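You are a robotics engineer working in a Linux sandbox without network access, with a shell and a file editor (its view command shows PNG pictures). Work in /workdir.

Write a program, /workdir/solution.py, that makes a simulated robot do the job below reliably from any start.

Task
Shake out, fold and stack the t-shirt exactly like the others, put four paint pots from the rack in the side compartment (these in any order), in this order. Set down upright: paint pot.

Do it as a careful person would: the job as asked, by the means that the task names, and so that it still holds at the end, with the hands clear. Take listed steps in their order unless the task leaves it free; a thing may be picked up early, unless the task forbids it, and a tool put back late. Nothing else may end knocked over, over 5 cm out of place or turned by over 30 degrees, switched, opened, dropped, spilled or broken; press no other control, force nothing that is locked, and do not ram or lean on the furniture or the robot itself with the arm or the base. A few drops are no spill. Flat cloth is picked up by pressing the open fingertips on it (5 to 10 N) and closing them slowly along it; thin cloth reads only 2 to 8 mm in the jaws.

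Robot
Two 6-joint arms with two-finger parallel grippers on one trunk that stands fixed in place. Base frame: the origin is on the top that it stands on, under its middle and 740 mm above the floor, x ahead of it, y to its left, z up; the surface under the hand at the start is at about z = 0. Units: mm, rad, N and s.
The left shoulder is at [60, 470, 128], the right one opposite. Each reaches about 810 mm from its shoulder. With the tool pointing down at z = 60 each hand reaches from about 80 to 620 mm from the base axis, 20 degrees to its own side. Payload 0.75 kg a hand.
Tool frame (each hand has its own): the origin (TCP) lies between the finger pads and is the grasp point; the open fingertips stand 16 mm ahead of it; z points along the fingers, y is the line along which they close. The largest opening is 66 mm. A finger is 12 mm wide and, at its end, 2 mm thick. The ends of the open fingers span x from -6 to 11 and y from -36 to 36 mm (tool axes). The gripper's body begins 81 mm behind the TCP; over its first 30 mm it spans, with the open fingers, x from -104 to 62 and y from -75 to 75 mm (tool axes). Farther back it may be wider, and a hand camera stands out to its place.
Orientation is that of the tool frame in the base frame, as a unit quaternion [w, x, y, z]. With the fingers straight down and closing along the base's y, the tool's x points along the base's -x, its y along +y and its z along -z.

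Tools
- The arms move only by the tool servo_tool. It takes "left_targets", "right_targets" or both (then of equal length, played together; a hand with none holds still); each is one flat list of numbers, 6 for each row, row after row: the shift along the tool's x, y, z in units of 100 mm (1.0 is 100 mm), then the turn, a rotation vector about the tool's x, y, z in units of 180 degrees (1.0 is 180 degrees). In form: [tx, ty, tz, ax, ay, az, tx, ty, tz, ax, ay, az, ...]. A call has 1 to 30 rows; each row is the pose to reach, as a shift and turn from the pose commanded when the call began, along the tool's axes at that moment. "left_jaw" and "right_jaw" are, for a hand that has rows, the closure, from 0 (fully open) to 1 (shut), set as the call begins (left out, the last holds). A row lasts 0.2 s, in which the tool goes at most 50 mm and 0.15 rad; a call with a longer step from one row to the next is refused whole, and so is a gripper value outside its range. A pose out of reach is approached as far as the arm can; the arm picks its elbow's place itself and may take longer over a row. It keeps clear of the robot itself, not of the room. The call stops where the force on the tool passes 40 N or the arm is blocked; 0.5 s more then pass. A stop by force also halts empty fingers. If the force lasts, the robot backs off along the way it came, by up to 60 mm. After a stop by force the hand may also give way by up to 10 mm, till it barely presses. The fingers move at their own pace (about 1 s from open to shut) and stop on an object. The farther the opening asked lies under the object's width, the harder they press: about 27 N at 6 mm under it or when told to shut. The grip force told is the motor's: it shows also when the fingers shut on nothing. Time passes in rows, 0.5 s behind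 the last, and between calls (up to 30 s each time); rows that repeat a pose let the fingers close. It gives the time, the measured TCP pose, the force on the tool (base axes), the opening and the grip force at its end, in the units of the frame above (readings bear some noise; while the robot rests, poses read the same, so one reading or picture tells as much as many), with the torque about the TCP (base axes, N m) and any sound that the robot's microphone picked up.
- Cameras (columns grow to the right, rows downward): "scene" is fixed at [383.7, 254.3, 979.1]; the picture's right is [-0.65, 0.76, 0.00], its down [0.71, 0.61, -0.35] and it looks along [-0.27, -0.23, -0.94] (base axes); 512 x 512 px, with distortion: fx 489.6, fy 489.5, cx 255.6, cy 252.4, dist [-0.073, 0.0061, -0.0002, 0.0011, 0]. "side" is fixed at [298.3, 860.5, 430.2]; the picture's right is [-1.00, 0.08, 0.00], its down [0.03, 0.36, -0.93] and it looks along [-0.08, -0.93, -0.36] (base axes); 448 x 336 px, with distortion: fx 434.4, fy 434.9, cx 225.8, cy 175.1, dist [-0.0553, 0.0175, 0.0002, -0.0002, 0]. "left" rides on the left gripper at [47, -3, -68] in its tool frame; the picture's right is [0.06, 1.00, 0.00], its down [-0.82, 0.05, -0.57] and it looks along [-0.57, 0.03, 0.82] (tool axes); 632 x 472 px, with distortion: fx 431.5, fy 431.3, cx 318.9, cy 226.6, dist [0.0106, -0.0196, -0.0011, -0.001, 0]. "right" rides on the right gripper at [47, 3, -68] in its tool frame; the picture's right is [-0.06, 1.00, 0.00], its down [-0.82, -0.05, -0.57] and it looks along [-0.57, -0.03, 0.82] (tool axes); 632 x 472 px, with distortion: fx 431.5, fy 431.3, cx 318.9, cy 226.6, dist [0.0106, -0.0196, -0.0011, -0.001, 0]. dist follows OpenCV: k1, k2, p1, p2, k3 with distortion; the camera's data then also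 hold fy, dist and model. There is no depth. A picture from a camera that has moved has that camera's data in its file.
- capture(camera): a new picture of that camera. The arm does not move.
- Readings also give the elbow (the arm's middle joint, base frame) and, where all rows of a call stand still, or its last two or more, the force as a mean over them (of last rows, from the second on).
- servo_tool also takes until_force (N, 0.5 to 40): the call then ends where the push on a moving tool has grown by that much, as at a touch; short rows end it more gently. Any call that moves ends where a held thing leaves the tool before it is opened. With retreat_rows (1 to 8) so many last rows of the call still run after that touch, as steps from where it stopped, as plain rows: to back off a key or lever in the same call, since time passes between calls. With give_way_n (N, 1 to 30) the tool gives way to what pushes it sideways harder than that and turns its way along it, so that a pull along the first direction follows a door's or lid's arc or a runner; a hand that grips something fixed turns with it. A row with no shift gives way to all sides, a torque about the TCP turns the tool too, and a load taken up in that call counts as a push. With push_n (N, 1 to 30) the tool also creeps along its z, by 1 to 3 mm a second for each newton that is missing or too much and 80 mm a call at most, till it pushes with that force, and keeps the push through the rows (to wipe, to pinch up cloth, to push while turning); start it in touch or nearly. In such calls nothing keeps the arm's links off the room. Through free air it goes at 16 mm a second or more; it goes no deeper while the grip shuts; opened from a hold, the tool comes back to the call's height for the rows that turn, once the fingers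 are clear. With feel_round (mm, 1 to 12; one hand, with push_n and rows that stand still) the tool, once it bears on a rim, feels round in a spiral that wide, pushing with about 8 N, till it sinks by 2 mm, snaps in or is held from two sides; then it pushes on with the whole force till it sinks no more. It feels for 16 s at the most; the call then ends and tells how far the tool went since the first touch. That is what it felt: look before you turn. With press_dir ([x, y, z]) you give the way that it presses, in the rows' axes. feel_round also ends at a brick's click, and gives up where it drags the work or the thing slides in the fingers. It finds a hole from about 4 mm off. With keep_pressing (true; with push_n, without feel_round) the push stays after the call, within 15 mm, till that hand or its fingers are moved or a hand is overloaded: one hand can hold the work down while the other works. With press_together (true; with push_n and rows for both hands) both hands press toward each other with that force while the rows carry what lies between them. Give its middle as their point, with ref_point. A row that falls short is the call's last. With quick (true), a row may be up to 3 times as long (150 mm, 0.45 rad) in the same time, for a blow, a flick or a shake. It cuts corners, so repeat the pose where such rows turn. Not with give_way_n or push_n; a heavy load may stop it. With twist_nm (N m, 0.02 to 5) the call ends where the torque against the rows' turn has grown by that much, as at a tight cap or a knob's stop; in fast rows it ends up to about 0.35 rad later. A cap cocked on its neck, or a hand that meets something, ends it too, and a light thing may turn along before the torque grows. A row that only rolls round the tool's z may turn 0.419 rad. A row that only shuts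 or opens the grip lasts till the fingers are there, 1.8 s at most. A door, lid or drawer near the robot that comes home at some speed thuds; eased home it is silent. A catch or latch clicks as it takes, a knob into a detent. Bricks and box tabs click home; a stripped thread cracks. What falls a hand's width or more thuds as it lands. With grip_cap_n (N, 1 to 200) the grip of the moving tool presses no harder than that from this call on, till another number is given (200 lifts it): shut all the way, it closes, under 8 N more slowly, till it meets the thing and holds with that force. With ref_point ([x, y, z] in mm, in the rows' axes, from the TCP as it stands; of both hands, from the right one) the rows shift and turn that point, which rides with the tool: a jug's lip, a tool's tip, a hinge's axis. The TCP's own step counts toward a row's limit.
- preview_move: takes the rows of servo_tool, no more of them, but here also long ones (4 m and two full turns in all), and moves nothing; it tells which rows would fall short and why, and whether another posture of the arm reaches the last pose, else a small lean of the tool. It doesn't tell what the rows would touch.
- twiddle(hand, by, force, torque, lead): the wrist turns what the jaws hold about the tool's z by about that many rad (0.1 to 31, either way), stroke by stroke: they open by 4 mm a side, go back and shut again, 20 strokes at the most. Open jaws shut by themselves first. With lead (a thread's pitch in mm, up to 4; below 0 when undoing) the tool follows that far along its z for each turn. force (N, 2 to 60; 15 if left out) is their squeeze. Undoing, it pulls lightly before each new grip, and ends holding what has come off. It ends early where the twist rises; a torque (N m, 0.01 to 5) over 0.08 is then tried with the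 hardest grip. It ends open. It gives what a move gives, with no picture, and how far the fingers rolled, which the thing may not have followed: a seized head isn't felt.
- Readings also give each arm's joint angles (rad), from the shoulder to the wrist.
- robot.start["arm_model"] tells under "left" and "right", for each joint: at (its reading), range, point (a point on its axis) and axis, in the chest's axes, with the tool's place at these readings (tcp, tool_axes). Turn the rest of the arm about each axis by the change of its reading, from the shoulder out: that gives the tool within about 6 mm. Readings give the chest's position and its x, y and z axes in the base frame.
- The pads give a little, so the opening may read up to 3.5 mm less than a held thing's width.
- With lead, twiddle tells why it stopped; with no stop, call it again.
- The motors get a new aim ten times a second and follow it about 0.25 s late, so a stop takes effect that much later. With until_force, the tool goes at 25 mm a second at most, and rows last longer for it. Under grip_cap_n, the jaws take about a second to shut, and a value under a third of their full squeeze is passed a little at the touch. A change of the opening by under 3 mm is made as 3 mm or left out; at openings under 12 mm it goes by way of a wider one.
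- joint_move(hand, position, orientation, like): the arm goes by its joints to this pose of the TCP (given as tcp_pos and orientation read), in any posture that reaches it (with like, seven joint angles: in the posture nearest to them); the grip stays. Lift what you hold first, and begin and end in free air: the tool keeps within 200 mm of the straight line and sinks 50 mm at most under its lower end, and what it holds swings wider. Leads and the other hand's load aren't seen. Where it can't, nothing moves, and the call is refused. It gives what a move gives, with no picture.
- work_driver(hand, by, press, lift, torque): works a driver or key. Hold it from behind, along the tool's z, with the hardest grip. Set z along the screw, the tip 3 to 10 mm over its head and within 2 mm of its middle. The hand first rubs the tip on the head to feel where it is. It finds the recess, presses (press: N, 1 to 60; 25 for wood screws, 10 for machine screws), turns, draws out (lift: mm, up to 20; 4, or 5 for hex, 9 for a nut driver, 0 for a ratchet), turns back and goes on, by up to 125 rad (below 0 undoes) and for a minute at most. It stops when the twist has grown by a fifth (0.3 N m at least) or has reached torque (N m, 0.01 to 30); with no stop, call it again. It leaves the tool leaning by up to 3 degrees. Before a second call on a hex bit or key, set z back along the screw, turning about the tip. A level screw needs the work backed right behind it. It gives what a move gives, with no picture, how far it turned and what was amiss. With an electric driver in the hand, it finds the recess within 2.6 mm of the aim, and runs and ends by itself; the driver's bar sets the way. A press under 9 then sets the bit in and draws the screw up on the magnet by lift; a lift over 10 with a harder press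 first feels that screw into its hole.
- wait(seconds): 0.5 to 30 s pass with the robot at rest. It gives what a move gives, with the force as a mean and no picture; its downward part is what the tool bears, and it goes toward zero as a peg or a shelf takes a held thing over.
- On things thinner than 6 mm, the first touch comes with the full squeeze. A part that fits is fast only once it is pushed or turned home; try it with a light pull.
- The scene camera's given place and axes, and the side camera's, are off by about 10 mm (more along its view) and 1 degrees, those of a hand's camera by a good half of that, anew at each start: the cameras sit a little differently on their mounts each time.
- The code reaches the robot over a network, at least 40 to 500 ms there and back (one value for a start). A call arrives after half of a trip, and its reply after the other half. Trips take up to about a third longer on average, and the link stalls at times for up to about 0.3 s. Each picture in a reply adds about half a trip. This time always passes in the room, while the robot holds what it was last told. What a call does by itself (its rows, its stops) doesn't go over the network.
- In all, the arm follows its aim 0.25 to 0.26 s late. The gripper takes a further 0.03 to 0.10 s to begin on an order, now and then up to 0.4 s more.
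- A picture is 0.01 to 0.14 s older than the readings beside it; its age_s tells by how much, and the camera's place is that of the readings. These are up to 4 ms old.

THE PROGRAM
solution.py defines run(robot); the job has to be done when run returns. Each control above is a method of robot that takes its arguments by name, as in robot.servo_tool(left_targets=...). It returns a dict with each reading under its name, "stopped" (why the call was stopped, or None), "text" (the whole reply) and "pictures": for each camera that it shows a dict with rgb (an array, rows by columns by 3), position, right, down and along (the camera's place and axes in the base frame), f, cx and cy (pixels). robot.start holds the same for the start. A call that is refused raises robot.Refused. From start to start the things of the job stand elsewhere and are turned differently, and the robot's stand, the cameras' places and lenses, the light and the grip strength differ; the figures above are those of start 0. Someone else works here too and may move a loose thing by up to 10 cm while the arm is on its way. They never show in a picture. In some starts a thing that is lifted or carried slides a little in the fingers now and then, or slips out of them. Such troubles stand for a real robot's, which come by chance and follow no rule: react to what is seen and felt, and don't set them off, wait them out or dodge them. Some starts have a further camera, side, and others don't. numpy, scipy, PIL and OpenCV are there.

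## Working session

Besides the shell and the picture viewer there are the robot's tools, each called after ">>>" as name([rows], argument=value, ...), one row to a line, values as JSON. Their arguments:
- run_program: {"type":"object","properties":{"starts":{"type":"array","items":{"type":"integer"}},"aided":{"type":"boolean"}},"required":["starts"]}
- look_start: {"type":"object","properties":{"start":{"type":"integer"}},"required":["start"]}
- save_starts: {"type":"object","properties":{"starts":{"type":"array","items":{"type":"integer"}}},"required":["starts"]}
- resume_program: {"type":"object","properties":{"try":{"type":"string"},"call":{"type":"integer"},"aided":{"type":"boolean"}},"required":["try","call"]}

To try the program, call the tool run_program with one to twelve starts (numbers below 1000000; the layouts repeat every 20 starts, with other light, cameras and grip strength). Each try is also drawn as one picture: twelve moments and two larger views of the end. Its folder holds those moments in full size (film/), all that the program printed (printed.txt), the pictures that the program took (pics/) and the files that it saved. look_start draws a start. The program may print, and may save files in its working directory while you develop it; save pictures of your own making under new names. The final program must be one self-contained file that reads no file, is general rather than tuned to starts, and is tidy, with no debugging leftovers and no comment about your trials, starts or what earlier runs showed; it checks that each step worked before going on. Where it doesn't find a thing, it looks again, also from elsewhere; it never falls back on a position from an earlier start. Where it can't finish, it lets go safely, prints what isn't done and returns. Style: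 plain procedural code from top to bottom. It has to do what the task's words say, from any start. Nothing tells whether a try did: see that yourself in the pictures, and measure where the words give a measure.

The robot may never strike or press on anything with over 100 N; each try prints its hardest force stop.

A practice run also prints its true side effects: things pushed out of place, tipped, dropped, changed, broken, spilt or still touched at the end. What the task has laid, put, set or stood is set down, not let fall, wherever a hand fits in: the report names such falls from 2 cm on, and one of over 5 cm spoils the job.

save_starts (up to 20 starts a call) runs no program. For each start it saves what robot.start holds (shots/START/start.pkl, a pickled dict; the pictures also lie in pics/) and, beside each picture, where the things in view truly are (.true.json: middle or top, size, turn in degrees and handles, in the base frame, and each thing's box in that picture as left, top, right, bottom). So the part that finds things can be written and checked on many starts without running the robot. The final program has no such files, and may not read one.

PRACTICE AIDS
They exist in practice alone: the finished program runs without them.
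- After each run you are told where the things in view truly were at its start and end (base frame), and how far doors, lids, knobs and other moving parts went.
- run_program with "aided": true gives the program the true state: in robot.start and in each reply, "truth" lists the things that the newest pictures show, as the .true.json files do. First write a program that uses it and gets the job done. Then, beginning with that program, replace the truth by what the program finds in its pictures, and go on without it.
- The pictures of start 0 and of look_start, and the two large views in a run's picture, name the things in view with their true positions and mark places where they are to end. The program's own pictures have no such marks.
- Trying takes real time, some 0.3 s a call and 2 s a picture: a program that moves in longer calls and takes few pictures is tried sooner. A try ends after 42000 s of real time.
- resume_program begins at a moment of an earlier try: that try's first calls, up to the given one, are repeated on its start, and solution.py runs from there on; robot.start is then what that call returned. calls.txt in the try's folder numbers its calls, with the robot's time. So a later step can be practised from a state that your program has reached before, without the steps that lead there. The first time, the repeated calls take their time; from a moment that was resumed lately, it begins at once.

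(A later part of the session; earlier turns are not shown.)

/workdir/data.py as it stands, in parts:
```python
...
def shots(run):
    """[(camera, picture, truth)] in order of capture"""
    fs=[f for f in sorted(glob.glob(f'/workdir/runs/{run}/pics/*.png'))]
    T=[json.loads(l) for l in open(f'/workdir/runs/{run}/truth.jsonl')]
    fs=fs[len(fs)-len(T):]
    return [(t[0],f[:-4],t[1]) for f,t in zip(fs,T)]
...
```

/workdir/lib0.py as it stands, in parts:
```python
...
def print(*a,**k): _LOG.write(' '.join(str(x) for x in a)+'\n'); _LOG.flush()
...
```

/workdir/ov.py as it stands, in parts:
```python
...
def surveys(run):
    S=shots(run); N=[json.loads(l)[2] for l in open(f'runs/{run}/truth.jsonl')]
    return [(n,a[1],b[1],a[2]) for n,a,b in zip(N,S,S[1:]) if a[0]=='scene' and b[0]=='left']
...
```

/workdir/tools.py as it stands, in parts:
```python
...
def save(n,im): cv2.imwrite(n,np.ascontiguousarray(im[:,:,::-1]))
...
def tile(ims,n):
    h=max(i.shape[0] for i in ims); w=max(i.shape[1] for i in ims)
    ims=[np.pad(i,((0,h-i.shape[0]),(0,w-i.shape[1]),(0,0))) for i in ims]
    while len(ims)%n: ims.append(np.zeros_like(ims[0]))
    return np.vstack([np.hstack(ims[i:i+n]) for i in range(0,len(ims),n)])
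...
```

```bash
cd /workdir && cat parts/d_box.py parts/i_pots.py dbg.py build.py zoom.py ov.py
```

```text
# ---------------------------------------------------------------- seeing the pile, the box and the pots

PILE_HALF, PILE_IN_BOX, PILE_TOP = np.array([107.5, 122.0]), np.array([47.0, 4.0]), 45.0
BOX_HALF, BOX_RIM, DIVIDER = np.array([171.0, 146.0]), 30.0, -79.5
POT_RADIUS, POT_HEIGHT = 16.5, 48.0
LID_HUES = {"green": (128, 28), "blue": (228, 22), "yellow": (54, 12), "red": (0, 15)}
CORNERS = np.array([[1, 1], [1, -1], [-1, -1], [-1, 1]])


def find_pile(scene):
    """The pile's frame: its middle, heading from the collar toward the fold. None if it is hidden."""
    cloth = sample(scene, is_cloth(scene["rgb"]) * 1.0, at_height(GRID, 30.0), outside=0.0) > 0.5
    cloth &= GRID[..., 1] < 30
    cloth = largest(ndimage.binary_opening(ndimage.binary_closing(cloth, iterations=2), iterations=2))
    if area(cloth) < 25000:
        return None
    middle, size, angle = cv2.minAreaRect(GRID[cloth].astype(np.float32))
    if not all(195 < side < 290 for side in size):
        return None
    sides = traced(PILE_HALF * CORNERS)
    sides = sides[np.min(np.abs(sides) - PILE_HALF, axis=1) < -25]
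    return refine(cloth, np.ones_like(cloth), sides, np.r_[middle, wrap(angle, 90)])


def rim_score(camera):
    """A function that tells how well a frame of the box lies on its bright rim and divider."""
    steps = np.linspace(-0.9, 0.9, 25)
    lines = [(np.c_[across + 0 * steps, BOX_HALF[1] * steps], [1, 0]) for across in (-BOX_HALF[0], DIVIDER, BOX_HALF[0])]
    lines += [(np.c_[BOX_HALF[0] * steps, along + 0 * steps], [0, 1]) for along in (-BOX_HALF[1], BOX_HALF[1])]
    points = np.vstack([line for line, _ in lines])
    normals = np.repeat([normal for _, normal in lines], len(steps), axis=0)
    light = np.log(camera["rgb"].mean(2) + 10)

    def score(frame):
        before, on, after = (sample(camera, light, at_height(placed(frame, points + k * normals), BOX_RIM))
                             for k in (-4, 0, 4))
        return np.nan_to_num(np.clip(on - np.maximum(before, after), -0.05, 0.15)).mean()

    return score


def find_box(scene, pile):
    """The frame of the box round the pile; its side compartment lies at negative across."""
    def near_pile(x, y, angle):
        return np.r_[placed(np.r_[pile[:2] + [x, y], angle], -PILE_IN_BOX), angle]

    score, shifts = rim_score(scene), np.arange(-10, 11, 2)
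    return max((near_pile(x, y, pile[2] + turn) for x in shifts for y in shifts for turn in np.arange(-8, 8.1, 0.75)),
               key=score)


def lid_mask(camera, colour):
    """The pixels that have this lid's colour, once the pale things in view are made grey."""
    rgb = camera["rgb"].astype(np.float32)
    pale = np.median(rgb[(rgb.min(2) > 0.7 * rgb.max(2)) & (rgb.max(2) > 80)], axis=0)
    hue, saturation, value = np.moveaxis(cv2.cvtColor(rgb / pale, cv2.COLOR_RGB2HSV), -1, 0)
    middle, spread = LID_HUES[colour]
    return (np.abs(wrap(hue - middle)) < spread) & (saturation > 0.33) & (value > 0.25)


def find_pot(camera, colour, pile):
    """Where the pot with this lid stands, or None."""
    lid = sample(camera, lid_mask(camera, colour) * 1.0, at_height(GRID, POT_HEIGHT + 2), outside=0.0)
    distance = CELL * np.linalg.norm(np.indices((31, 31)) - 15, axis=0)
    disc, ring = distance < 14, (distance > 24) & (distance < 30)
    score = cv2.filter2D(lid, -1, disc / disc.sum() - 2 * ring / ring.sum())
    score[np.all(np.abs(local(pile, GRID)) < PILE_HALF, axis=-1) | (GRID[..., 0] > TABLE_EDGE)] = 0
    state['pot_score'] = score.max()  # DBG
    if score.max() < 0.85:
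        return None
    best = GRID[np.unravel_index(np.argmax(score), score.shape)]
    return GRID[(lid > 0.5) & (np.linalg.norm(GRID - best, axis=-1) < 24)].mean(0)


def calibrate_hand(camera, tcp, turn):
    """A hand camera shifted so that it sees the ends of its wide open fingers where they are."""
    light = camera["rgb"].max(2)
    dark = ndimage.binary_opening(light < 0.33 * np.percentile(light, 80), iterations=2)
    ends, pixels = [], []
    for side in (-1, 1):
        corners = tcp + np.array([[5, 34 * side, 16], [-4.5, 33 * side, 16]]) @ turn.T
        window = np.linalg.norm(np.indices(dark.shape)[::-1].T - project(camera, corners).mean(0), axis=-1).T < 110
        finger = np.argwhere(largest(dark & window))[:, ::-1]
        if len(finger) < 500:
            return None
        for corner, outward in zip(corners, ([-0.7 * side, -0.7], [-side, 0.05])):
            extent = finger @ outward
            ends.append(corner)
            pixels.append(finger[extent > extent.max() - 0.8].mean(0))

    def misfit(shift):
        return (project(corrected(camera, np.r_[shift, 0, 0, 0]), np.array(ends)) - pixels).ravel()

    shift = least_squares(misfit, np.zeros(3)).x
    state["hand_fix"] = (np.round(turn.T @ shift, 1), np.round(misfit(shift)))  # DBG
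    return turn.T @ shift if np.abs(misfit(shift)).max() < 12 and np.linalg.norm(shift) < 25 else None


def measure_lid(camera, colour, expected):
    """The middle of a lid's top, from its outline in a close picture. None if it is not near the expected place."""
    parts, _ = ndimage.label(ndimage.binary_opening(lid_mask(camera, colour), iterations=3))
    blobs = [np.argwhere(parts == k)[:, ::-1] for k in 1 + np.flatnonzero(np.bincount(parts.ravel())[1:] > 2500)]
    if not blobs:
        return None
    blob = min(blobs, key=lambda blob: np.linalg.norm(blob.mean(0) - project(camera, expected)))
    outward = np.array([toward(angle) for angle in range(0, 181, 15)])
    circle = at_height(POT_RADIUS * np.array([toward(angle) for angle in range(0, 360, 5)]), 0.0)

    def misfit(middle):
        return (project(camera, middle + circle) @ outward.T).max(0) - (blob @ outward.T).max(0) - 0.5

    middle = least_squares(misfit, expected).x
    state["lid_fit"] = (np.round(middle - expected, 1), np.round(np.abs(misfit(middle)).max(), 1))  # DBG
    return middle if np.abs(misfit(middle)).max() < 6 and np.linalg.norm(middle - expected) < 35 else None


# ---------------------------------------------------------------- the pots

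COMPARTMENT, COMPARTMENT_HALF = np.array([-127.0, 0]), np.array([42.0, 144])
SLOTS = (46, -4, -54, -104, 100)
OUTLOOKS = ((170, -40, 300, 90, 0), (380, 10, 300, 60, 0))
BOX_FLOOR, GRASP_DEPTH, CARRY_HEIGHT = 4.0, 14.0, 108.0


def in_compartment(box, spot):
    return np.all(np.abs(local(box, spot) - COMPARTMENT) < COMPARTMENT_HALF - 8)


def hand_view():
    """The right hand's picture, with the camera placed by the wide open fingers that it sees."""
    camera = look("right")
    if "hand_shift" not in state:
        shift = calibrate_hand(camera, tcp("right"), tool_axes("right"))
        log('   hand', state.get('hand_fix'))  # DBG
        if shift is None:
            return camera
        state["hand_shift"] = shift
    return corrected(camera, np.r_[tool_axes("right") @ state["hand_shift"], 0, 0, 0])


def settle(place, step=25):
    """Moves the right hand's TCP to a place by its readings, which trail the command."""
    go({"right": [state["goal"]["right"][:3] + place - tcp("right")]}, step=step)


def pick_pot(colour, spot, others):
    """Centres the right hand on a pot's lid by its camera and grips the pot."""
    def clearance(yaw):
        fingers = spot + np.outer([-42, 42], toward(yaw + 90))
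        return min([40.0] + [np.linalg.norm(fingers - other, axis=1).min() for other in others])

    yaw = max((90, 45, 0, 135), key=clearance)
    go({"right": [(*spot, 190, yaw), (*spot, 94, yaw)]}, jaws={"right": 66})
    lid = measure_lid(hand_view(), colour, np.r_[spot, POT_HEIGHT + 5])
    log('   lid', colour, state.get('lid_fit'))  # DBG
    if lid is None:
        raise Setback(f"the {colour} pot is not where it was")
    settle(lid + [0, 0, 26])
    for depth in (GRASP_DEPTH, GRASP_DEPTH, GRASP_DEPTH, None):
        lid = measure_lid(hand_view(), colour, lid)
        if lid is None:
            raise Setback(f"the {colour} pot is not where it was")
        miss = lid - [0, 0, GRASP_DEPTH] - tcp("right")
        log('   lid', state.get('lid_fit'), 'miss', miss)  # DBG
        if depth is None or np.all(np.abs(miss) < [3, 3, 6]):
            break
        settle(lid - [0, 0, GRASP_DEPTH])
    grip({"right": 0}, grip_cap_n=18)
    if not 25 < opening("right") < 38:
        raise Setback(f"the {colour} pot was not gripped")
    return POT_HEIGHT - (lid[2] - tcp("right")[2])


def place_pot(box, slot, height):
    """Carries the held pot, whose foot is this far below the TCP, round the pile to a slot and sets it down."""
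    spot, entry = placed(box, [[COMPARTMENT[0], slot], [COMPARTMENT[0], -185]])
    x, y, z = state["goal"]["right"][:3]
    clear = np.array([x, y]) + 4 * toward(azimuth("right", (x, y)))
    go({"right": [(*clear, z + 20), (*clear, CARRY_HEIGHT), (*entry, CARRY_HEIGHT, 45), (*spot, CARRY_HEIGHT, box[2]),
                  (*spot, BOX_RIM + height + 8)]})
    if opening("right") < 25:
        raise Setback("the pot slipped from the fingers")
    score, across = rim_score(hand_view()), axes(box[2])[0]
    shift = max(range(-20, 21), key=lambda shift: score(box + np.r_[shift * across, 0]))
    log('   walls', shift, round(score(box + np.r_[shift * across, 0]), 3))  # DBG
    place = np.r_[spot + shift * across, BOX_FLOOR + height]
    settle(place + [0, 0, 20])
    press({"right": place})
    grip({"right": 48})
    go({"right": [(*state["goal"]["right"][:2], 150)]})


def survey_pots(pile):
    """Where each pot stands; those that the scene camera misses are sought with the hand's camera."""
    park()
    scene = look("scene")
    pots = {colour: find_pot(scene, colour, pile) for colour in LID_HUES}
    for outlook in OUTLOOKS:
        if any(spot is None for spot in pots.values()):
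            go({"right": [outlook]})
            camera = look("right")
            pots = {colour: find_pot(camera, colour, pile) if spot is None else spot for colour, spot in pots.items()}
    log('POTS', pots)  # DBG
    return {colour: spot for colour, spot in pots.items() if spot is not None}


def move_pots(box, pile):
    """Puts the pots in the side compartment; returns the colours of those that are not there."""
    filled_slots = {}
    for _ in range(10):
        pots = survey_pots(pile)
        stowed = {colour: local(box, spot)[1] for colour, spot in pots.items() if in_compartment(box, spot)}
        waiting = [colour for colour in pots if colour not in stowed]
        taken = [*stowed.values(), *(slot for colour, slot in filled_slots.items() if colour not in pots)]
        free = [slot for slot in SLOTS if all(abs(slot - other) > 34 for other in taken)]
        if not waiting or not free:
            break
        colour = max(waiting, key=lambda colour: pots[colour][1])
        try:
            place_pot(box, free[0], pick_pot(colour, pots[colour], [pots[other] for other in pots if other != colour]))
            filled_slots[colour] = free[0]
        except Setback as setback:
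            log('SETBACK', setback)  # DBG
            grip({"right": 60})
            go({"right": [(*state["goal"]["right"][:2], 190)]})
    return [colour for colour in LID_HUES if colour not in stowed]


"""development logging only"""
import numpy as np, json, os, time, pickle
np.set_printoptions(precision=1,suppress=True,linewidth=200,legacy='1.25')
_LOG=open('log.txt','a'); N=[0]; T=[time.time()]
def log(*a): _LOG.write(' '.join(str(np.round(x,2)) if isinstance(x,float) else str(x) for x in a)+'\n'); _LOG.flush()
def startno(): return int(os.getcwd().split('start')[-1].split('_')[0])
def runno(): return int(os.path.basename(os.getcwd()).split('_')[0])
def called(state,name,arguments,r):
    N[0]+=1; dt=time.time()-T[0]; T[0]=time.time()
    if name=='capture':
        c=arguments['camera']; t=[x for x in r.get('truth') or [] if 'own_corners' in x]
        log(f'#{N[0]} cap',c,*[f"TRUE {np.int32(x['own_corners']).tolist()} {np.int32(x['neck']).tolist()} {x['lies_open']} {x['top_z']}" for x in t])
        with open('truth.jsonl','a') as f: f.write(json.dumps([c,r.get('truth'),N[0]])+'\n')
        return
    s=f"#{N[0]}[{dt:.0f}s] {name[:5]} t={r['clock']:.1f} {(r['stopped'] or '')[:90]}"
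    for h in('left','right'):
        p=np.array(r[h+'_tcp_pos']); s+=f" | {h[0]} {np.round(p).astype(int)} e={np.round(p-state['goal'][h][:3]).astype(int)} F={np.int32(r[h+'_contact_force'])} w={r[h+'_gripper_width']}"
    log(s)
    with open('text.txt','a') as f: f.write(f'#{N[0]} '+r['text']+'\n')
def first_scene(robot):
    if robot.start['clock']==0: return robot.start['pictures']['scene']
    return pickle.load(open(f'/workdir/shots/{startno()}/start.pkl','rb'))['pictures']['scene']
"""python build.py [override.py | --final]: parts -> main.py and solution.py"""
import glob,sys,re
src=''.join(open(f).read() for f in sorted(glob.glob('/workdir/parts/*.py'))).rstrip()+'\n'
open('/workdir/main.py','w').write(src)
if sys.argv[1:]==['--final']:
    src=''.join(l for l in src.splitlines(True) if not l.rstrip().endswith('# DBG'))
elif sys.argv[1:]: src+='\n\n'+open(sys.argv[1]).read()
open('/workdir/solution.py','w').write(src)
"""python zoom.py RUN s:n s:n ..."""
import ov,sys,os,numpy as np,cv2,main as M; from tools import tile,save; from data import tee
MM=float(os.environ.get('MM',1.7)); X,Y=np.meshgrid(np.arange(590,-40,-MM),np.arange(620,0,-MM),indexing='ij'); P=M.at_height(np.stack([X,Y],-1),4.); ims=[]
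for a in sys.argv[2:]:
    s,n=a.split(':'); run=f'{sys.argv[1]}_start{s}'; x=[v for v in ov.surveys(run) if v[0]==int(n)][0]
    im=ov.merged(run,x[1],x[2],P); im=np.uint8(np.clip(im*1.35,0,255)); t=tee(x[3])
    if t:
        for p in t['own_corners']+[t['neck']]: cv2.putText(im,f'.{int(p[2])}',(int((620-p[1])/MM)-2,int((590-p[0])/MM)+1),0,.4,(255,255,0),1)
    cv2.putText(im,a,(2,im.shape[0]-4),0,.5,(255,0,0),1); ims.append(im)
save(os.environ.get('O','v/a.png'),tile(ims,int(os.environ.get('W',4))))
"""python ov.py RUN starts... : one tile per survey (scene + left cam merged)"""
import sys,re,json,numpy as np,cv2,os
from data import *; from tools import tile,save; import main as M
MM=3.6; X,Y=np.meshgrid(640-MM*np.arange(200),720-MM*np.arange(205),indexing='ij'); P=M.at_height(np.stack([X,Y],-1),4.)
def px(p): return (int((720-p[1])/MM),int((640-p[0])/MM))
def warp(c,P=P):
    uv=M.project(c,P).astype(np.float32); h,w=c['rgb'].shape[:2]
    return cv2.remap(c['rgb'],uv[...,0],uv[...,1],cv2.INTER_LINEAR),(uv[...,0]>0)&(uv[...,0]<w-1)&(uv[...,1]>0)&(uv[...,1]<h-1)
def surveys(run):
    S=shots(run); N=[json.loads(l)[2] for l in open(f'runs/{run}/truth.jsonl')]
    return [(n,a[1],b[1],a[2]) for n,a,b in zip(N,S,S[1:]) if a[0]=='scene' and b[0]=='left']
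def merged(run,a,b,P=P):
    sc=M.corrected(get(a),np.load(f'runs/{run}/fix.npy')); lf=get(b)
    view=M.from_above(sc,M.classify(sc)); known=M.ndimage.binary_erosion(M.ndimage.binary_closing(view!=0),iterations=2)
    lf=M.register(lf,M.classify(lf),M.rim_of(M.silhouette(view),known))
    A,ok=warp(sc,P); B,_=warp(lf,P); return np.ascontiguousarray(np.where(ok[...,None],A,B))
if __name__=='__main__':
    ims=[]; W=int(os.environ.get('W',9))
    for s in sys.argv[2:]:
        run=f'{sys.argv[1]}_start{s}'; L=open(f'runs/{run}/log.txt').read().split('\n'); row=[]
        for n,a,b,T in surveys(run)[1:]:
            im=merged(run,a,b); t=tee(T)
            if t:
                for k,p in zip('HhsSN',t['own_corners']+[t['neck']]): cv2.putText(im,k,tuple(np.add(px(p),(-4,4))),0,.4,(255,255,0),1)
            i=[k for k,l in enumerate(L) if l.startswith(f'#{n+1} cap')][0]; txt=' '.join(l for l in L[i+1:i+3] if not l.startswith('#') and 'fits' not in l)
            m=re.match(r'ROUND (.*?) (\d\.\d+)',txt); lab=(m.group(1).replace('by the sleeves','D').replace('by sleeve +1','C').replace('by sleeve -1','B')+' '+m.group(2)) if m else txt.strip()[:9]
            cv2.putText(im,f'{s} #{n} {lab}',(2,196),0,.42,(255,0,0),1); row.append(im)
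        ims+=row+[0*row[0]]*(-len(row)%W)
    save(os.environ.get('O','v/a.png'),tile(ims,W))
```

View /workdir/start0/pics/000_scene.png

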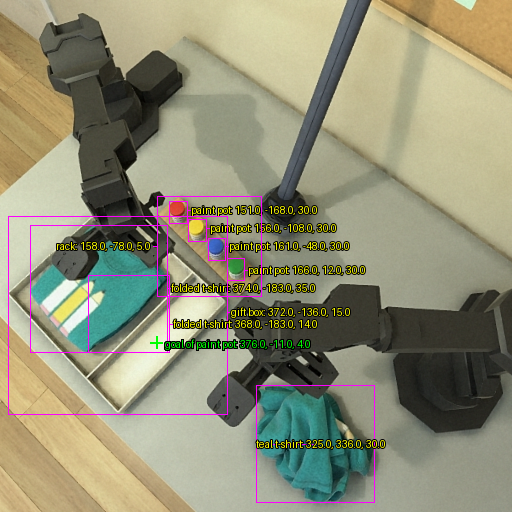

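View /workdir/v/a.png

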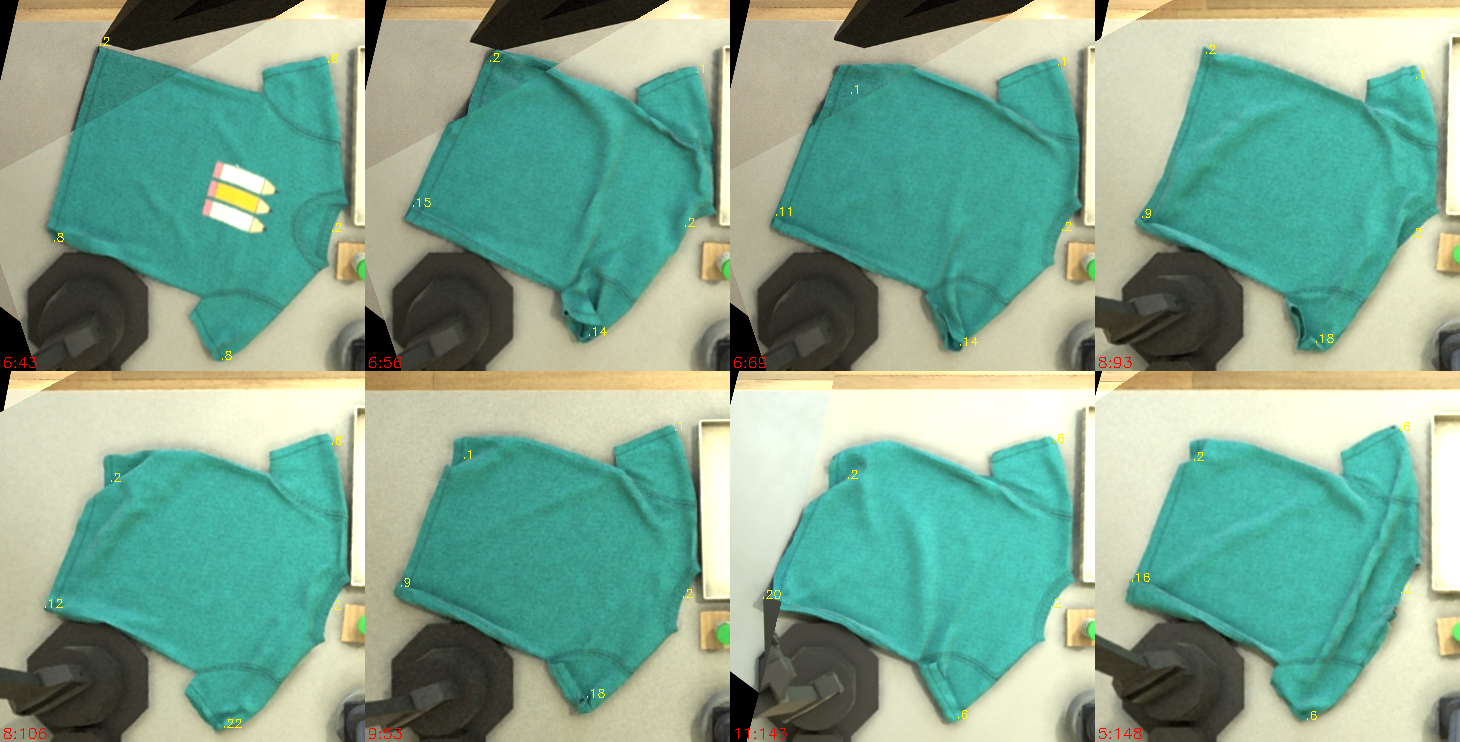

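```bash
cd /workdir && ls runs | tr '\n' ' '; ls runs/011_start6 runs/011_start6/film; grep -n "ROUND\|side hold\|TRUE" runs/011_start6/log.txt | cut -c1-230 | head -40; ls runs/009*/pics | tr '\n' ' '; cat tools.py data.py
```

```text
002_start3 003_start0 003_start1 003_start2 003_start4 004_start0 004_start12 004_start15 004_start3 004_start4 004_start8 005_start0 005_start1 005_start10 005_start11 005_start12 005_start15 005_start2 005_start3 005_start4 005_start5 005_start7 005_start8 006_start11 006_start3 007_start0 007_start1 007_start10 007_start11 007_start2 007_start3 007_start4 007_start5 007_start6 007_start7 007_start8 007_start9 008_start0 009_start0 010_start20 010_start21 010_start22 010_start23 010_start24 010_start25 010_start26 010_start27 011_start0 011_start1 011_start10 011_start11 011_start2 011_start3 011_start4 011_start5 011_start6 011_start7 011_start8 011_start9 runs/011_start6:
calls.txt
film
film.png
fix.npy
log.txt
pics
printed.txt
solution.py
text.txt
truth.jsonl

runs/011_start6/film:
00_0s.png
01_12s.png
02_40s.png
03_58s.png
04_81s.png
05_102s.png
06_126s.png
07_151s.png
08_180s.png
09_214s.png
10_273s.png
11_306s.png
3:#3 cap scene TRUE [[272, 268, 2], [341, 314, 5], [394, 293, 1], [216, 312, 1]] [374, 418, 9] 0.17 88.0
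5:#4 cap scene TRUE [[272, 268, 2], [341, 314, 5], [394, 293, 1], [216, 312, 1]] [374, 418, 9] 0.17 88.0
6:#5 cap left TRUE [[272, 268, 2], [341, 314, 5], [394, 293, 1], [216, 312, 1]] [374, 418, 9] 0.17 88.0
7:ROUND None 0.0 None area 29904.0 print 328.0 sides {}
9:#7 cap scene TRUE [[272, 268, 2], [341, 314, 5], [394, 293, 1], [216, 312, 1]] [374, 418, 9] 0.17 88.0
17:#13 cap scene TRUE [[237, 384, 47], [277, 243, 2], [278, 208, 3], [315, 651, 40]] [213, 427, 22] 0.34 50.0
37:#29 cap scene TRUE [[248, 576, 2], [206, 227, 12], [545, 87, 6], [474, 566, 21]] [395, 318, 6] 0.66 34.0
38:#30 cap left TRUE [[248, 576, 2], [206, 227, 12], [545, 87, 6], [474, 566, 21]] [395, 318, 6] 0.66 34.0
40:ROUND by the sleeves 0.88 [669.9 339.5 172.1] area 116844.0 print 16.0 sides {-1: (array([531.3, 103.8]), array([221.6, 240.8]))}
42:#32 cap scene TRUE [[248, 576, 2], [206, 227, 12], [545, 87, 6], [474, 566, 21]] [395, 318, 6] 0.66 34.0
51:   side hold [531.3 103.8] [221.6 240.8] 155 335
58:#43 cap scene TRUE [[515, 450, 2], [181, 527, 8], [-20, 241, 8], [485, 62, 6]] [199, 55, 2] 0.96 23.0
59:#44 cap left TRUE [[515, 450, 2], [181, 527, 8], [-20, 241, 8], [485, 62, 6]] [199, 55, 2] 0.96 23.0
61:ROUND flat 0.96 [211.2  64.2  73. ] area 176668.0 print 10108.0 sides {-1: (array([ 24., 246.]), array([212., 522.])), 1: (array([475.9,  78.1]), array([493.5, 442.6]))}
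63:#46 cap scene TRUE [[515, 450, 2], [181, 527, 8], [-20, 241, 8], [485, 62, 6]] [199, 55, 2] 0.96 23.0
70:   side hold [475.9  78.1] [493.5 442.6] 87 360
77:#56 cap scene TRUE [[240, 537, 15], [488, 407, 2], [469, 55, 1], [21, 238, 14]] [207, 75, 2] 0.88 44.0
78:#57 cap left TRUE [[240, 537, 15], [488, 407, 2], [469, 55, 1], [21, 238, 14]] [207, 75, 2] 0.88 44.0
80:ROUND flat 0.91 [193.7  67.1  66.4] area 160952.0 print 100.0 sides {-1: (array([ 28.7, 246.4]), array([224.8, 534.3])), 1: (array([459.8,  67.8]), array([486.4, 392.8]))}
82:#59 cap scene TRUE [[240, 537, 15], [488, 407, 2], [469, 55, 1], [21, 238, 14]] [207, 75, 2] 0.88 44.0
89:   side hold [ 28.7 246.4] [224.8 534.3] 56 354
96:#69 cap scene TRUE [[225, 541, 11], [433, 414, 1], [481, 61, 1], [4, 228, 14]] [200, 55, 2] 0.92 35.0
97:#70 cap left TRUE [[225, 541, 11], [433, 414, 1], [481, 61, 1], [4, 228, 14]] [200, 55, 2] 0.92 35.0
99:ROUND flat 0.93 [204.7  64.4  69.5] area 168932.0 print 56.0 sides {-1: (array([ 24., 236.]), array([214.5, 532.1])), 1: (array([472.6,  75.5]), array([463.5, 420.6]))}
102:#72 cap scene TRUE [[225, 541, 11], [433, 414, 1], [481, 61, 1], [4, 228, 14]] [200, 55, 2] 0.92 35.0
113:#80 cap scene TRUE [[221, 548, 11], [438, 411, 2], [244, 173, 23], [15, 228, 15]] [211, 53, 2] 0.75 38.0
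114:#81 cap left TRUE [[221, 548, 11], [438, 411, 2], [244, 173, 23], [15, 228, 15]] [211, 53, 2] 0.75 38.0
128:#92 cap scene TRUE [[221, 548, 11], [438, 411, 2], [244, 173, 23], [15, 228, 15]] [211, 53, 2] 0.75 38.0
131:#94 cap right TRUE [[221, 548, 11], [438, 411, 2], [244, 173, 23], [15, 228, 15]] [211, 53, 2] 0.75 38.0
135:#96 cap right TRUE [[221, 548, 11], [438, 411, 2], [244, 173, 23], [15, 228, 15]] [211, 53, 2] 0.75 38.0
138:#98 cap right TRUE [[221, 548, 11], [438, 411, 2], [244, 173, 23], [15, 228, 15]] [211, 53, 2] 0.75 38.0
142:#101 cap right TRUE [[221, 548, 11], [438, 411, 2], [244, 173, 23], [15, 228, 15]] [211, 53, 2] 0.75 38.0
150:#107 cap scene TRUE [[221, 548, 11], [438, 411, 2], [244, 173, 23], [15, 228, 15]] [211, 53, 2] 0.75 38.0
153:#109 cap right TRUE [[221, 548, 11], [438, 411, 2], [244, 173, 23], [15, 228, 15]] [211, 53, 2] 0.75 38.0
156:#111 cap right TRUE [[221, 548, 11], [438, 411, 2], [244, 173, 23], [15, 228, 15]] [211, 53, 2] 0.75 38.0
159:#113 cap right TRUE [[221, 548, 11], [438, 411, 2], [244, 173, 23], [15, 228, 15]] [211, 53, 2] 0.75 38.0
163:#116 cap right TRUE [[221, 548, 11], [438, 411, 2], [244, 173, 23], [15, 228, 15]] [211, 53, 2] 0.75 38.0
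171:#122 cap scene TRUE [[221, 548, 11], [438, 411, 2], [244, 173, 23], [15, 228, 15]] [211, 53, 2] 0.75 38.0
174:#124 cap right TRUE [[221, 548, 11], [438, 411, 2], [244, 173, 23], [15, 228, 15]] [211, 53, 2] 0.75 38.0
177:#126 cap right TRUE [[221, 548, 11], [438, 411, 2], [244, 173, 23], [15, 228, 15]] [211, 53, 2] 0.75 38.0
094_left.json 094_left.png 097_scene.json 097_scene.png 102_scene.json 102_scene.png 104_scene.json 104_scene.png 105_left.json 105_left.png 106_side.json 106_side.png 111_scene.json 111_scene.png 112_left.json 112_left.png 118_scene.json 118_scene.png 120_scene.json 120_scene.png 121_left.json 121_left.png 122_side.json 122_side.png 126_scene.json 126_scene.png 127_left.json 127_left.png 128_scene.json 128_scene.png 133_side.json 133_side.png 134_scene.json 134_scene.png 136_side.json 136_side.png 138_side.json 138_side.png 139_scene.json 139_scene.png 141_side.json 141_side.png 142_scene.json 142_scene.png 144_side.json 144_side.png 145_scene.json 145_scene.png 149_scene.json 149_scene.png 150_left.json 150_left.png 151_side.json 151_side.png import numpy as np, cv2, pickle, json
def project(c,P):
    P=np.asarray(P,float)-np.asarray(c['position'])
    z=P@np.asarray(c['along']); x=P@np.asarray(c['right'])/z; y=P@np.asarray(c['down'])/z
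    k1,k2,p1,p2,k3=c['dist']; r2=x*x+y*y; g=1+k1*r2+k2*r2*r2+k3*r2**3
    xd=x*g+2*p1*x*y+p2*(r2+2*x*x); yd=y*g+p1*(r2+2*y*y)+2*p2*x*y
    return np.stack([c['f']*xd+c['cx'],c['fy']*yd+c['cy']],-1)
def top(c,z=0,x0=-350,x1=700,y0=-700,y1=1100,mm=2.,grid=True):
    # picture: x up, y left
    xs=np.arange(x1,x0,-mm); ys=np.arange(y1,y0,-mm)
    X,Y=np.meshgrid(xs,ys,indexing='ij')
    uv=project(c,np.stack([X,Y,np.full_like(X,z)],-1)).astype(np.float32)
    im=cv2.remap(c['rgb'],uv[...,0],uv[...,1],cv2.INTER_CUBIC)
    if grid:
        for x in range(-300,700,100):
            for y in range(-700,1100,100):
                p=(int((y1-y)/mm),int((x1-x)/mm)); cv2.circle(im,p,1,(255,0,0),-1)
                if y==int(np.floor((y1-1)/100)*100): cv2.putText(im,str(x),p,0,.35,(255,255,0),1)
                if x==int(np.floor((x1-1)/100)*100): cv2.putText(im,str(y),p,0,.35,(255,255,0),1)
    return im
def save(n,im): cv2.imwrite(n,np.ascontiguousarray(im[:,:,::-1]))
def start(s): return pickle.load(open(f'/workdir/shots/{s}/start.pkl','rb'))
def tile(ims,n):
    h=max(i.shape[0] for i in ims); w=max(i.shape[1] for i in ims)
    ims=[np.pad(i,((0,h-i.shape[0]),(0,w-i.shape[1]),(0,0))) for i in ims]
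    while len(ims)%n: ims.append(np.zeros_like(ims[0]))
    return np.vstack([np.hstack(ims[i:i+n]) for i in range(0,len(ims),n)])
def load(path):
    c=json.load(open(path+'.json')); c['rgb']=cv2.imread(path+'.png')[:,:,::-1].copy(); return c
import glob
def pics(run,cam=''):
    return [load(f[:-4]) for f in sorted(glob.glob(f'/workdir/runs/{run}/pics/*{cam}.png'))]
import json,glob,os,numpy as np,tools
def arr(c):
    for k in('position','right','down','along'): c[k]=np.array(c[k],float)
    return c
def shots(run):
    """[(camera, picture, truth)] in order of capture"""
    fs=[f for f in sorted(glob.glob(f'/workdir/runs/{run}/pics/*.png'))]
    T=[json.loads(l) for l in open(f'/workdir/runs/{run}/truth.jsonl')]
    fs=fs[len(fs)-len(T):]
    return [(t[0],f[:-4],t[1]) for f,t in zip(fs,T)]
def get(f): return arr(tools.load(f))
def pairs(run):
    S=shots(run); return [(a[1],b[1],a[2]) for a,b in zip(S,S[1:]) if a[0]=='scene' and b[0]=='left' and abs(json.load(open(b[1]+'.json'))['position'][1]-690)<60]
def tee(T): 
    t=[x for x in T or [] if 'own_corners' in x]; return t[0] if t else None
```

```bash
cd /workdir && python -c "
import cv2,glob,numpy as np
from tools import *
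fs=sorted(glob.glob('runs/009_start0/pics/*side.png'))
ims=[cv2.imread(f)[:,:,::-1] for f in fs]
for f in ['runs/009_start0/pics/126_scene.png','runs/009_start0/pics/149_scene.png','runs/009_start0/pics/111_scene.png','runs/009_start0/pics/128_scene.png']:
    ims.append(cv2.resize(cv2.imread(f)[:,:,::-1],(400,400))[64:])
save('v/a.png',tile(ims,4))
"; python - <<'E'
import json
from data import *
S=shots('011_start6')
print(json.dumps(S[7][2])[:3000])
E
```

```text
[{"name": "teal t-shirt", "centre": [425.0, 361.0, 6.0], "corners": [[545.0, 87.0, 6.0], [526.0, 574.0, 9.0], [248.0, 576.0, 2.0], [206.0, 227.0, 12.0]], "top_z": 34.0, "own_corners": [[248.0, 576.0, 2.0], [206.0, 227.0, 12.0], [545.0, 87.0, 6.0], [474.0, 566.0, 21.0]], "lies_open": 0.66, "neck": [395.0, 318.0, 6.0]}, {"name": "paint pot", "centre": [138.0, -172.0, 30.0], "size": [33.0, 33.0, 48.0], "yaw": 87.0, "tilt": 0, "foot_top_z": [6.0, 54.0]}, {"name": "side compartment", "top": [362.0, -26.0, 4.0], "size": [88.0, 289.0], "yaw": 89.0}, {"name": "paint pot", "centre": [148.0, 8.0, 30.0], "size": [33.0, 33.0, 48.0], "yaw": 87.0, "tilt": 0, "foot_top_z": [6.0, 54.0]}, {"name": "paint pot", "centre": [145.0, -52.0, 30.0], "size": [33.0, 33.0, 48.0], "yaw": 87.0, "tilt": 0, "foot_top_z": [6.0, 54.0]}, {"name": "paint pot", "centre": [141.0, -112.0, 30.0], "size": [33.0, 33.0, 48.0], "yaw": 87.0, "tilt": 0, "foot_top_z": [6.0, 54.0]}, {"name": "gift box", "centre": [360.0, -152.0, 15.0], "size": [345.0, 295.0, 30.0], "yaw": 89.0, "tilt": 0, "foot_top_z": [0.0, 30.0]}, {"name": "folded t-shirt", "centre": [362.0, -199.0, 35.0], "size": [215.0, 244.0, 21.0], "yaw": 89.0, "tilt": 0, "foot_top_z": [25.0, 45.0]}, {"name": "folded t-shirt", "centre": [357.0, -199.0, 14.0], "size": [215.0, 244.0, 21.0], "yaw": 88.0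, "tilt": 0, "foot_top_z": [2.0, 26.0]}, {"name": "rack", "centre": [143.0, -82.0, 5.0], "size": [260.0, 62.0, 10.0], "yaw": 87.0, "tilt": 0, "foot_top_z": [0.0, 10.0]}]
```

View /workdir/v/a.png

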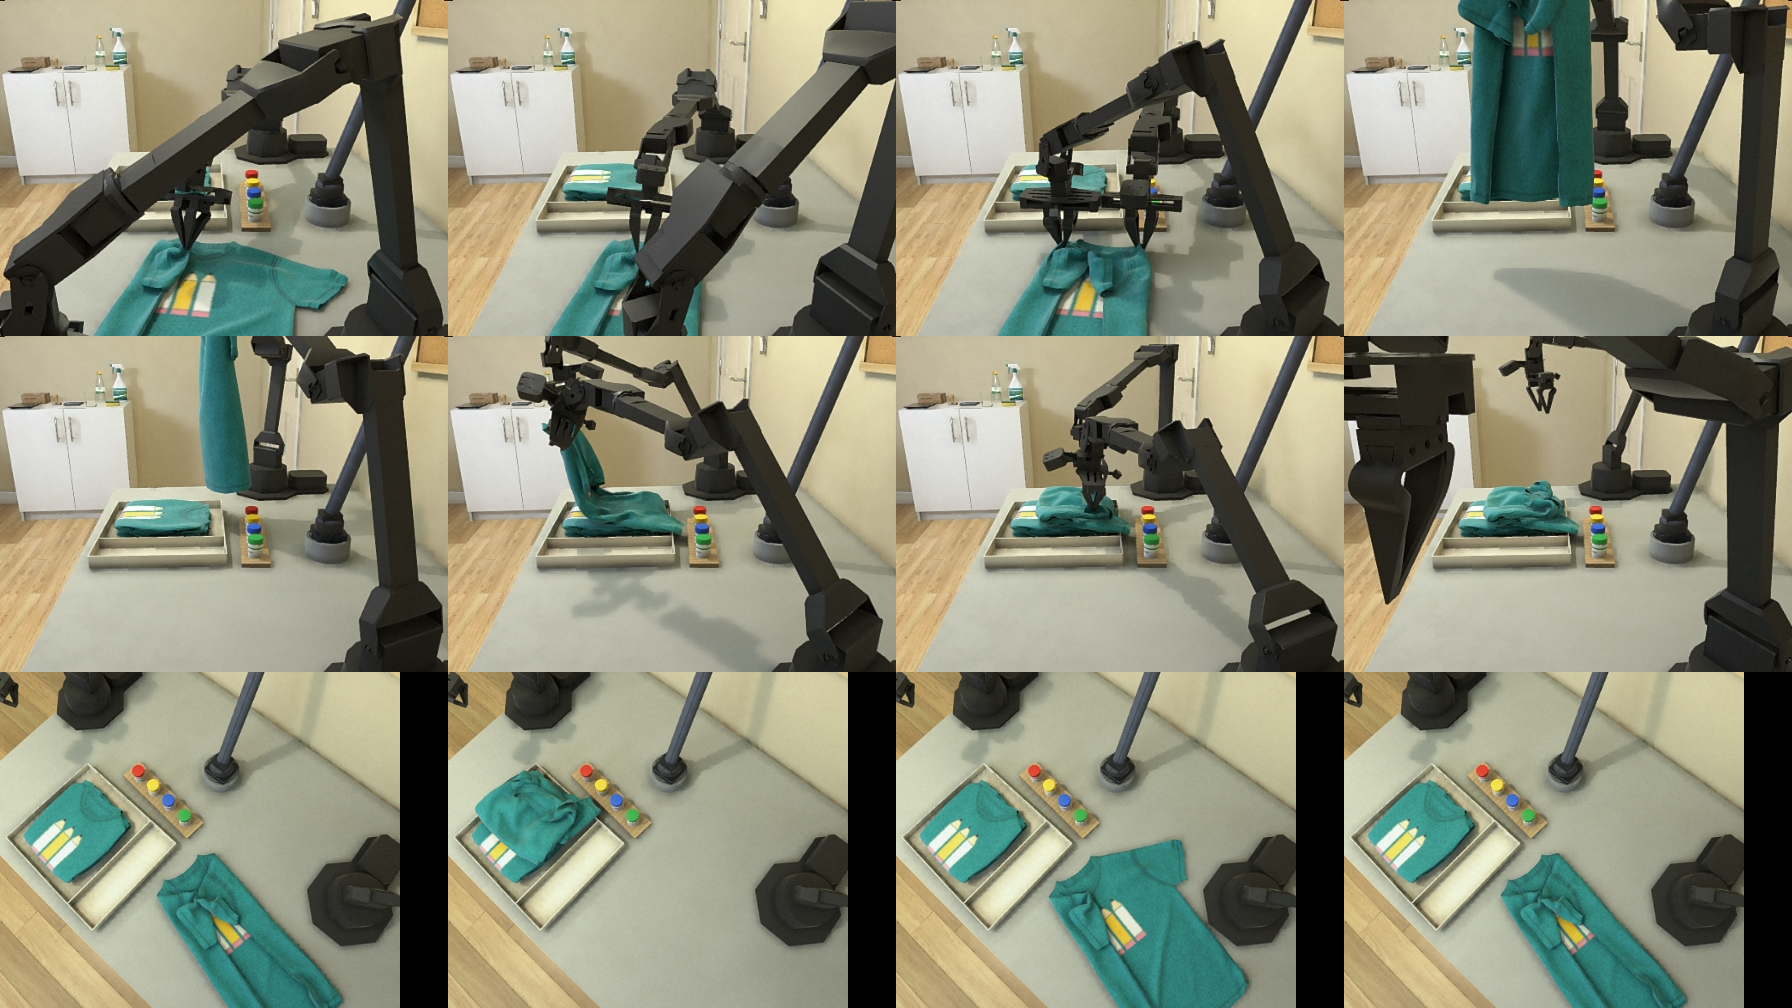

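```bash
cd /workdir && ls runs/008_start0/pics | grep png | tr '\n' ' '; python -c "
import cv2,glob,numpy as np
from tools import *
fs=sorted(glob.glob('runs/008_start0/pics/*side.png'))[-4:]
ims=[cv2.imread(f)[:,:,::-1] for f in fs]
fs=sorted(glob.glob('runs/008_start0/pics/*scene.png'))
for f in fs[-1:]:
    ims.append(cv2.resize(cv2.imread(f)[190:430,0:300,::-1],(448,358),interpolation=cv2.INTER_CUBIC))
ims.append(cv2.resize(cv2.imread('runs/009_start0/pics/126_scene.png')[190:430,0:300,::-1],(448,358),interpolation=cv2.INTER_CUBIC))
for f in sorted(glob.glob('runs/008_start0/pics/*left.png'))[-2:]:
    ims.append(cv2.resize(cv2.imread(f)[:,:,::-1],(448,336)))
save('v/a.png',tile(ims,4))
"
```

```text
093_left.png 096_scene.png 102_scene.png 104_scene.png 105_left.png 106_side.png 111_scene.png 112_left.png 118_scene.png 120_scene.png 121_left.png 122_side.png 127_scene.png 128_left.png 129_scene.png 134_side.png 135_scene.png 137_side.png 139_side.png 140_scene.png 142_side.png 143_scene.png 145_side.png 146_scene.png 150_scene.png 151_left.png 152_side.png 
```

View /workdir/v/a.png

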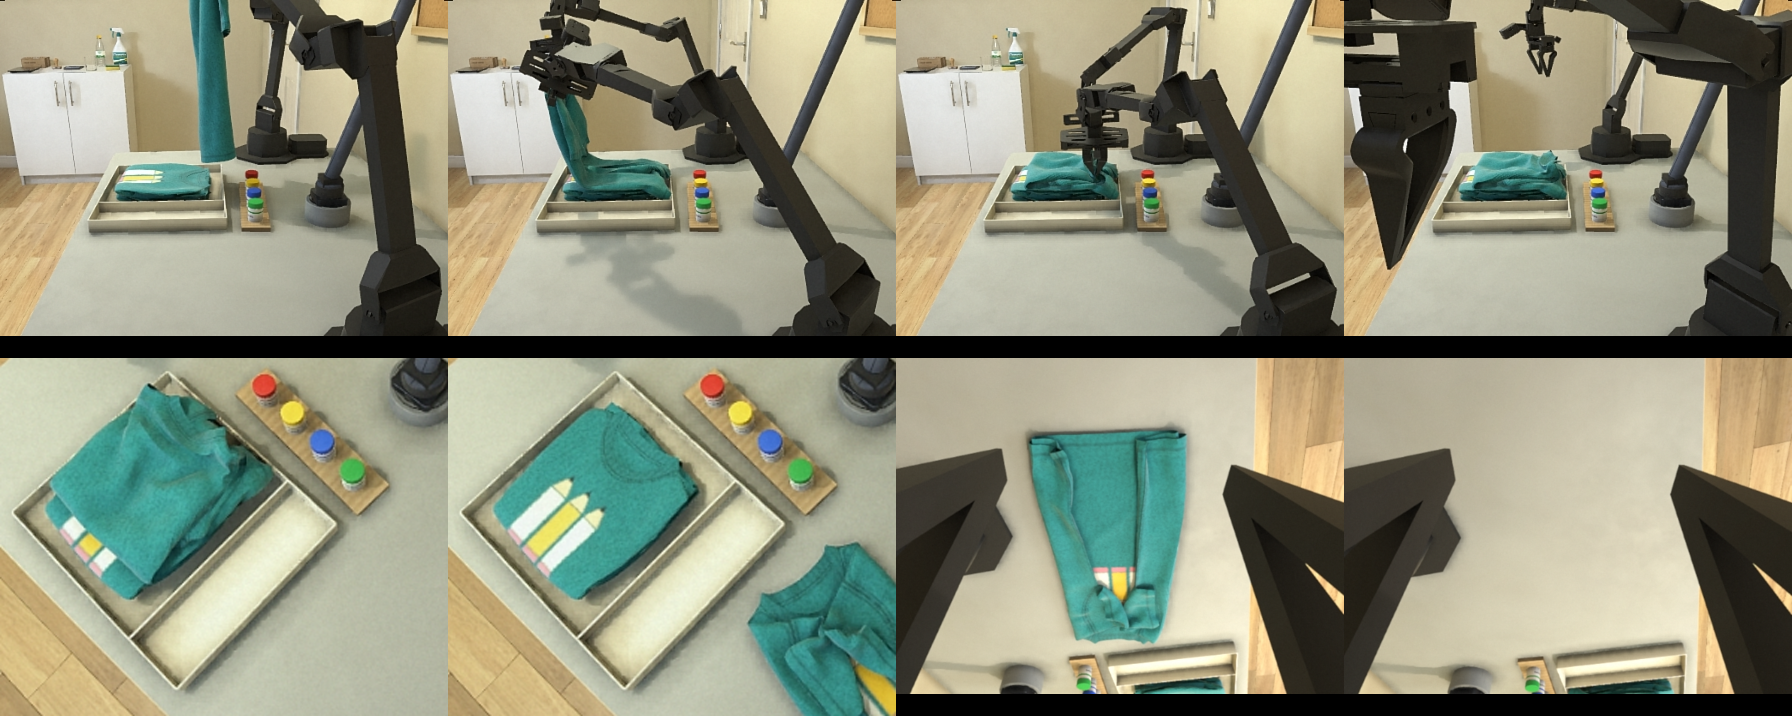

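```bash
cd /workdir && grep -n "cap scene" runs/008_start0/log.txt | tail -2 | cut -c1-200; grep -h "FOLD\|one side\|strip\|^ROUND flat" runs/011_start{4,6,9}/log.txt | cut -c1-140; python - <<'E'
import ov
for s in (4,9,6): print(s,[v[0] for v in ov.surveys(f'011_start{s}')])
E
```

```text
58:#48 cap scene TRUE [[229, -138, 33], [223, -200, 36], [344, -289, 51], [360, -85, 54]] [297, -187, 84] 0.26 96.0
62:#52 cap scene TRUE [[232, -137, 28], [223, -201, 35], [345, -289, 51], [361, -85, 55]] [262, -185, 63] 0.26 101.0
ROUND flat 0.87 [226.1  92.2  73.4] area 153280.0 print 10068.0 sides {1: (array([500.8, 124. ]), array([451.6, 465.6]))}
ROUND flat 0.93 [216.1  69.7  74.3] area 164716.0 print 44.0 sides {-1: (array([ 26.9, 225.6]), array([218.4, 547. ])), 1: (array([482.9,  9
FOLD 1 {'right': array([250.2,  95.8]), 'left': array([147. , 439.1])}
  one side [234.7  70.4  74.1] [-240.3   82.5 -167.2   86.1]
FOLD -1 {'right': array([-237.8,   91.4]), 'left': array([-151. ,  453.1])}
  strip [239.3  71.8  75.1] [-106.8   68.  -108.1   68.9]
ROUND flat 0.96 [211.2  64.2  73. ] area 176668.0 print 10108.0 sides {-1: (array([ 24., 246.]), array([212., 522.])), 1: (array([475.9,  78
ROUND flat 0.91 [193.7  67.1  66.4] area 160952.0 print 100.0 sides {-1: (array([ 28.7, 246.4]), array([224.8, 534.3])), 1: (array([459.8,  
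ROUND flat 0.93 [204.7  64.4  69.5] area 168932.0 print 56.0 sides {-1: (array([ 24., 236.]), array([214.5, 532.1])), 1: (array([472.6,  75.
FOLD 1 {'right': array([247. , 104.3]), 'left': array([117.6, 424.3])}
  one side [209.5  66.6  68.7] [-249.3   99.8 -176.9  127.2]
FOLD -1 {'right': array([-236.6,   99.1]), 'left': array([-159.3,  438.3])}
ROUND flat 0.93 [214.4  81.6  72.9] area 163952.0 print 48.0 sides {-1: (array([ 28.8, 249.1]), array([219.5, 549.8])), 1: (array([480.2, 10
FOLD 1 {'right': array([246.6, 102.3]), 'left': array([125.7, 427.2])}
  one side [220.   78.4  70.3] [-238.6   97.3 -175.2   99.1]
FOLD -1 {'right': array([-236.7,   98.6]), 'left': array([-154.6,  443.2])}
  strip [203.   79.3  68.2] [ -90.8  103.9 -103.8   88.9]
4 [4, 27, 50, 73, 83, 106, 119, 132, 143, 154]
9 [4, 17, 40, 53, 64, 75]
6 [4, 29, 43, 56, 69, 80]
```

```bash
cd /workdir && python zoom.py 011 4:132 4:143 4:154 6:80 9:53 9:64 9:75 6:69
```

```text
(no output)
```

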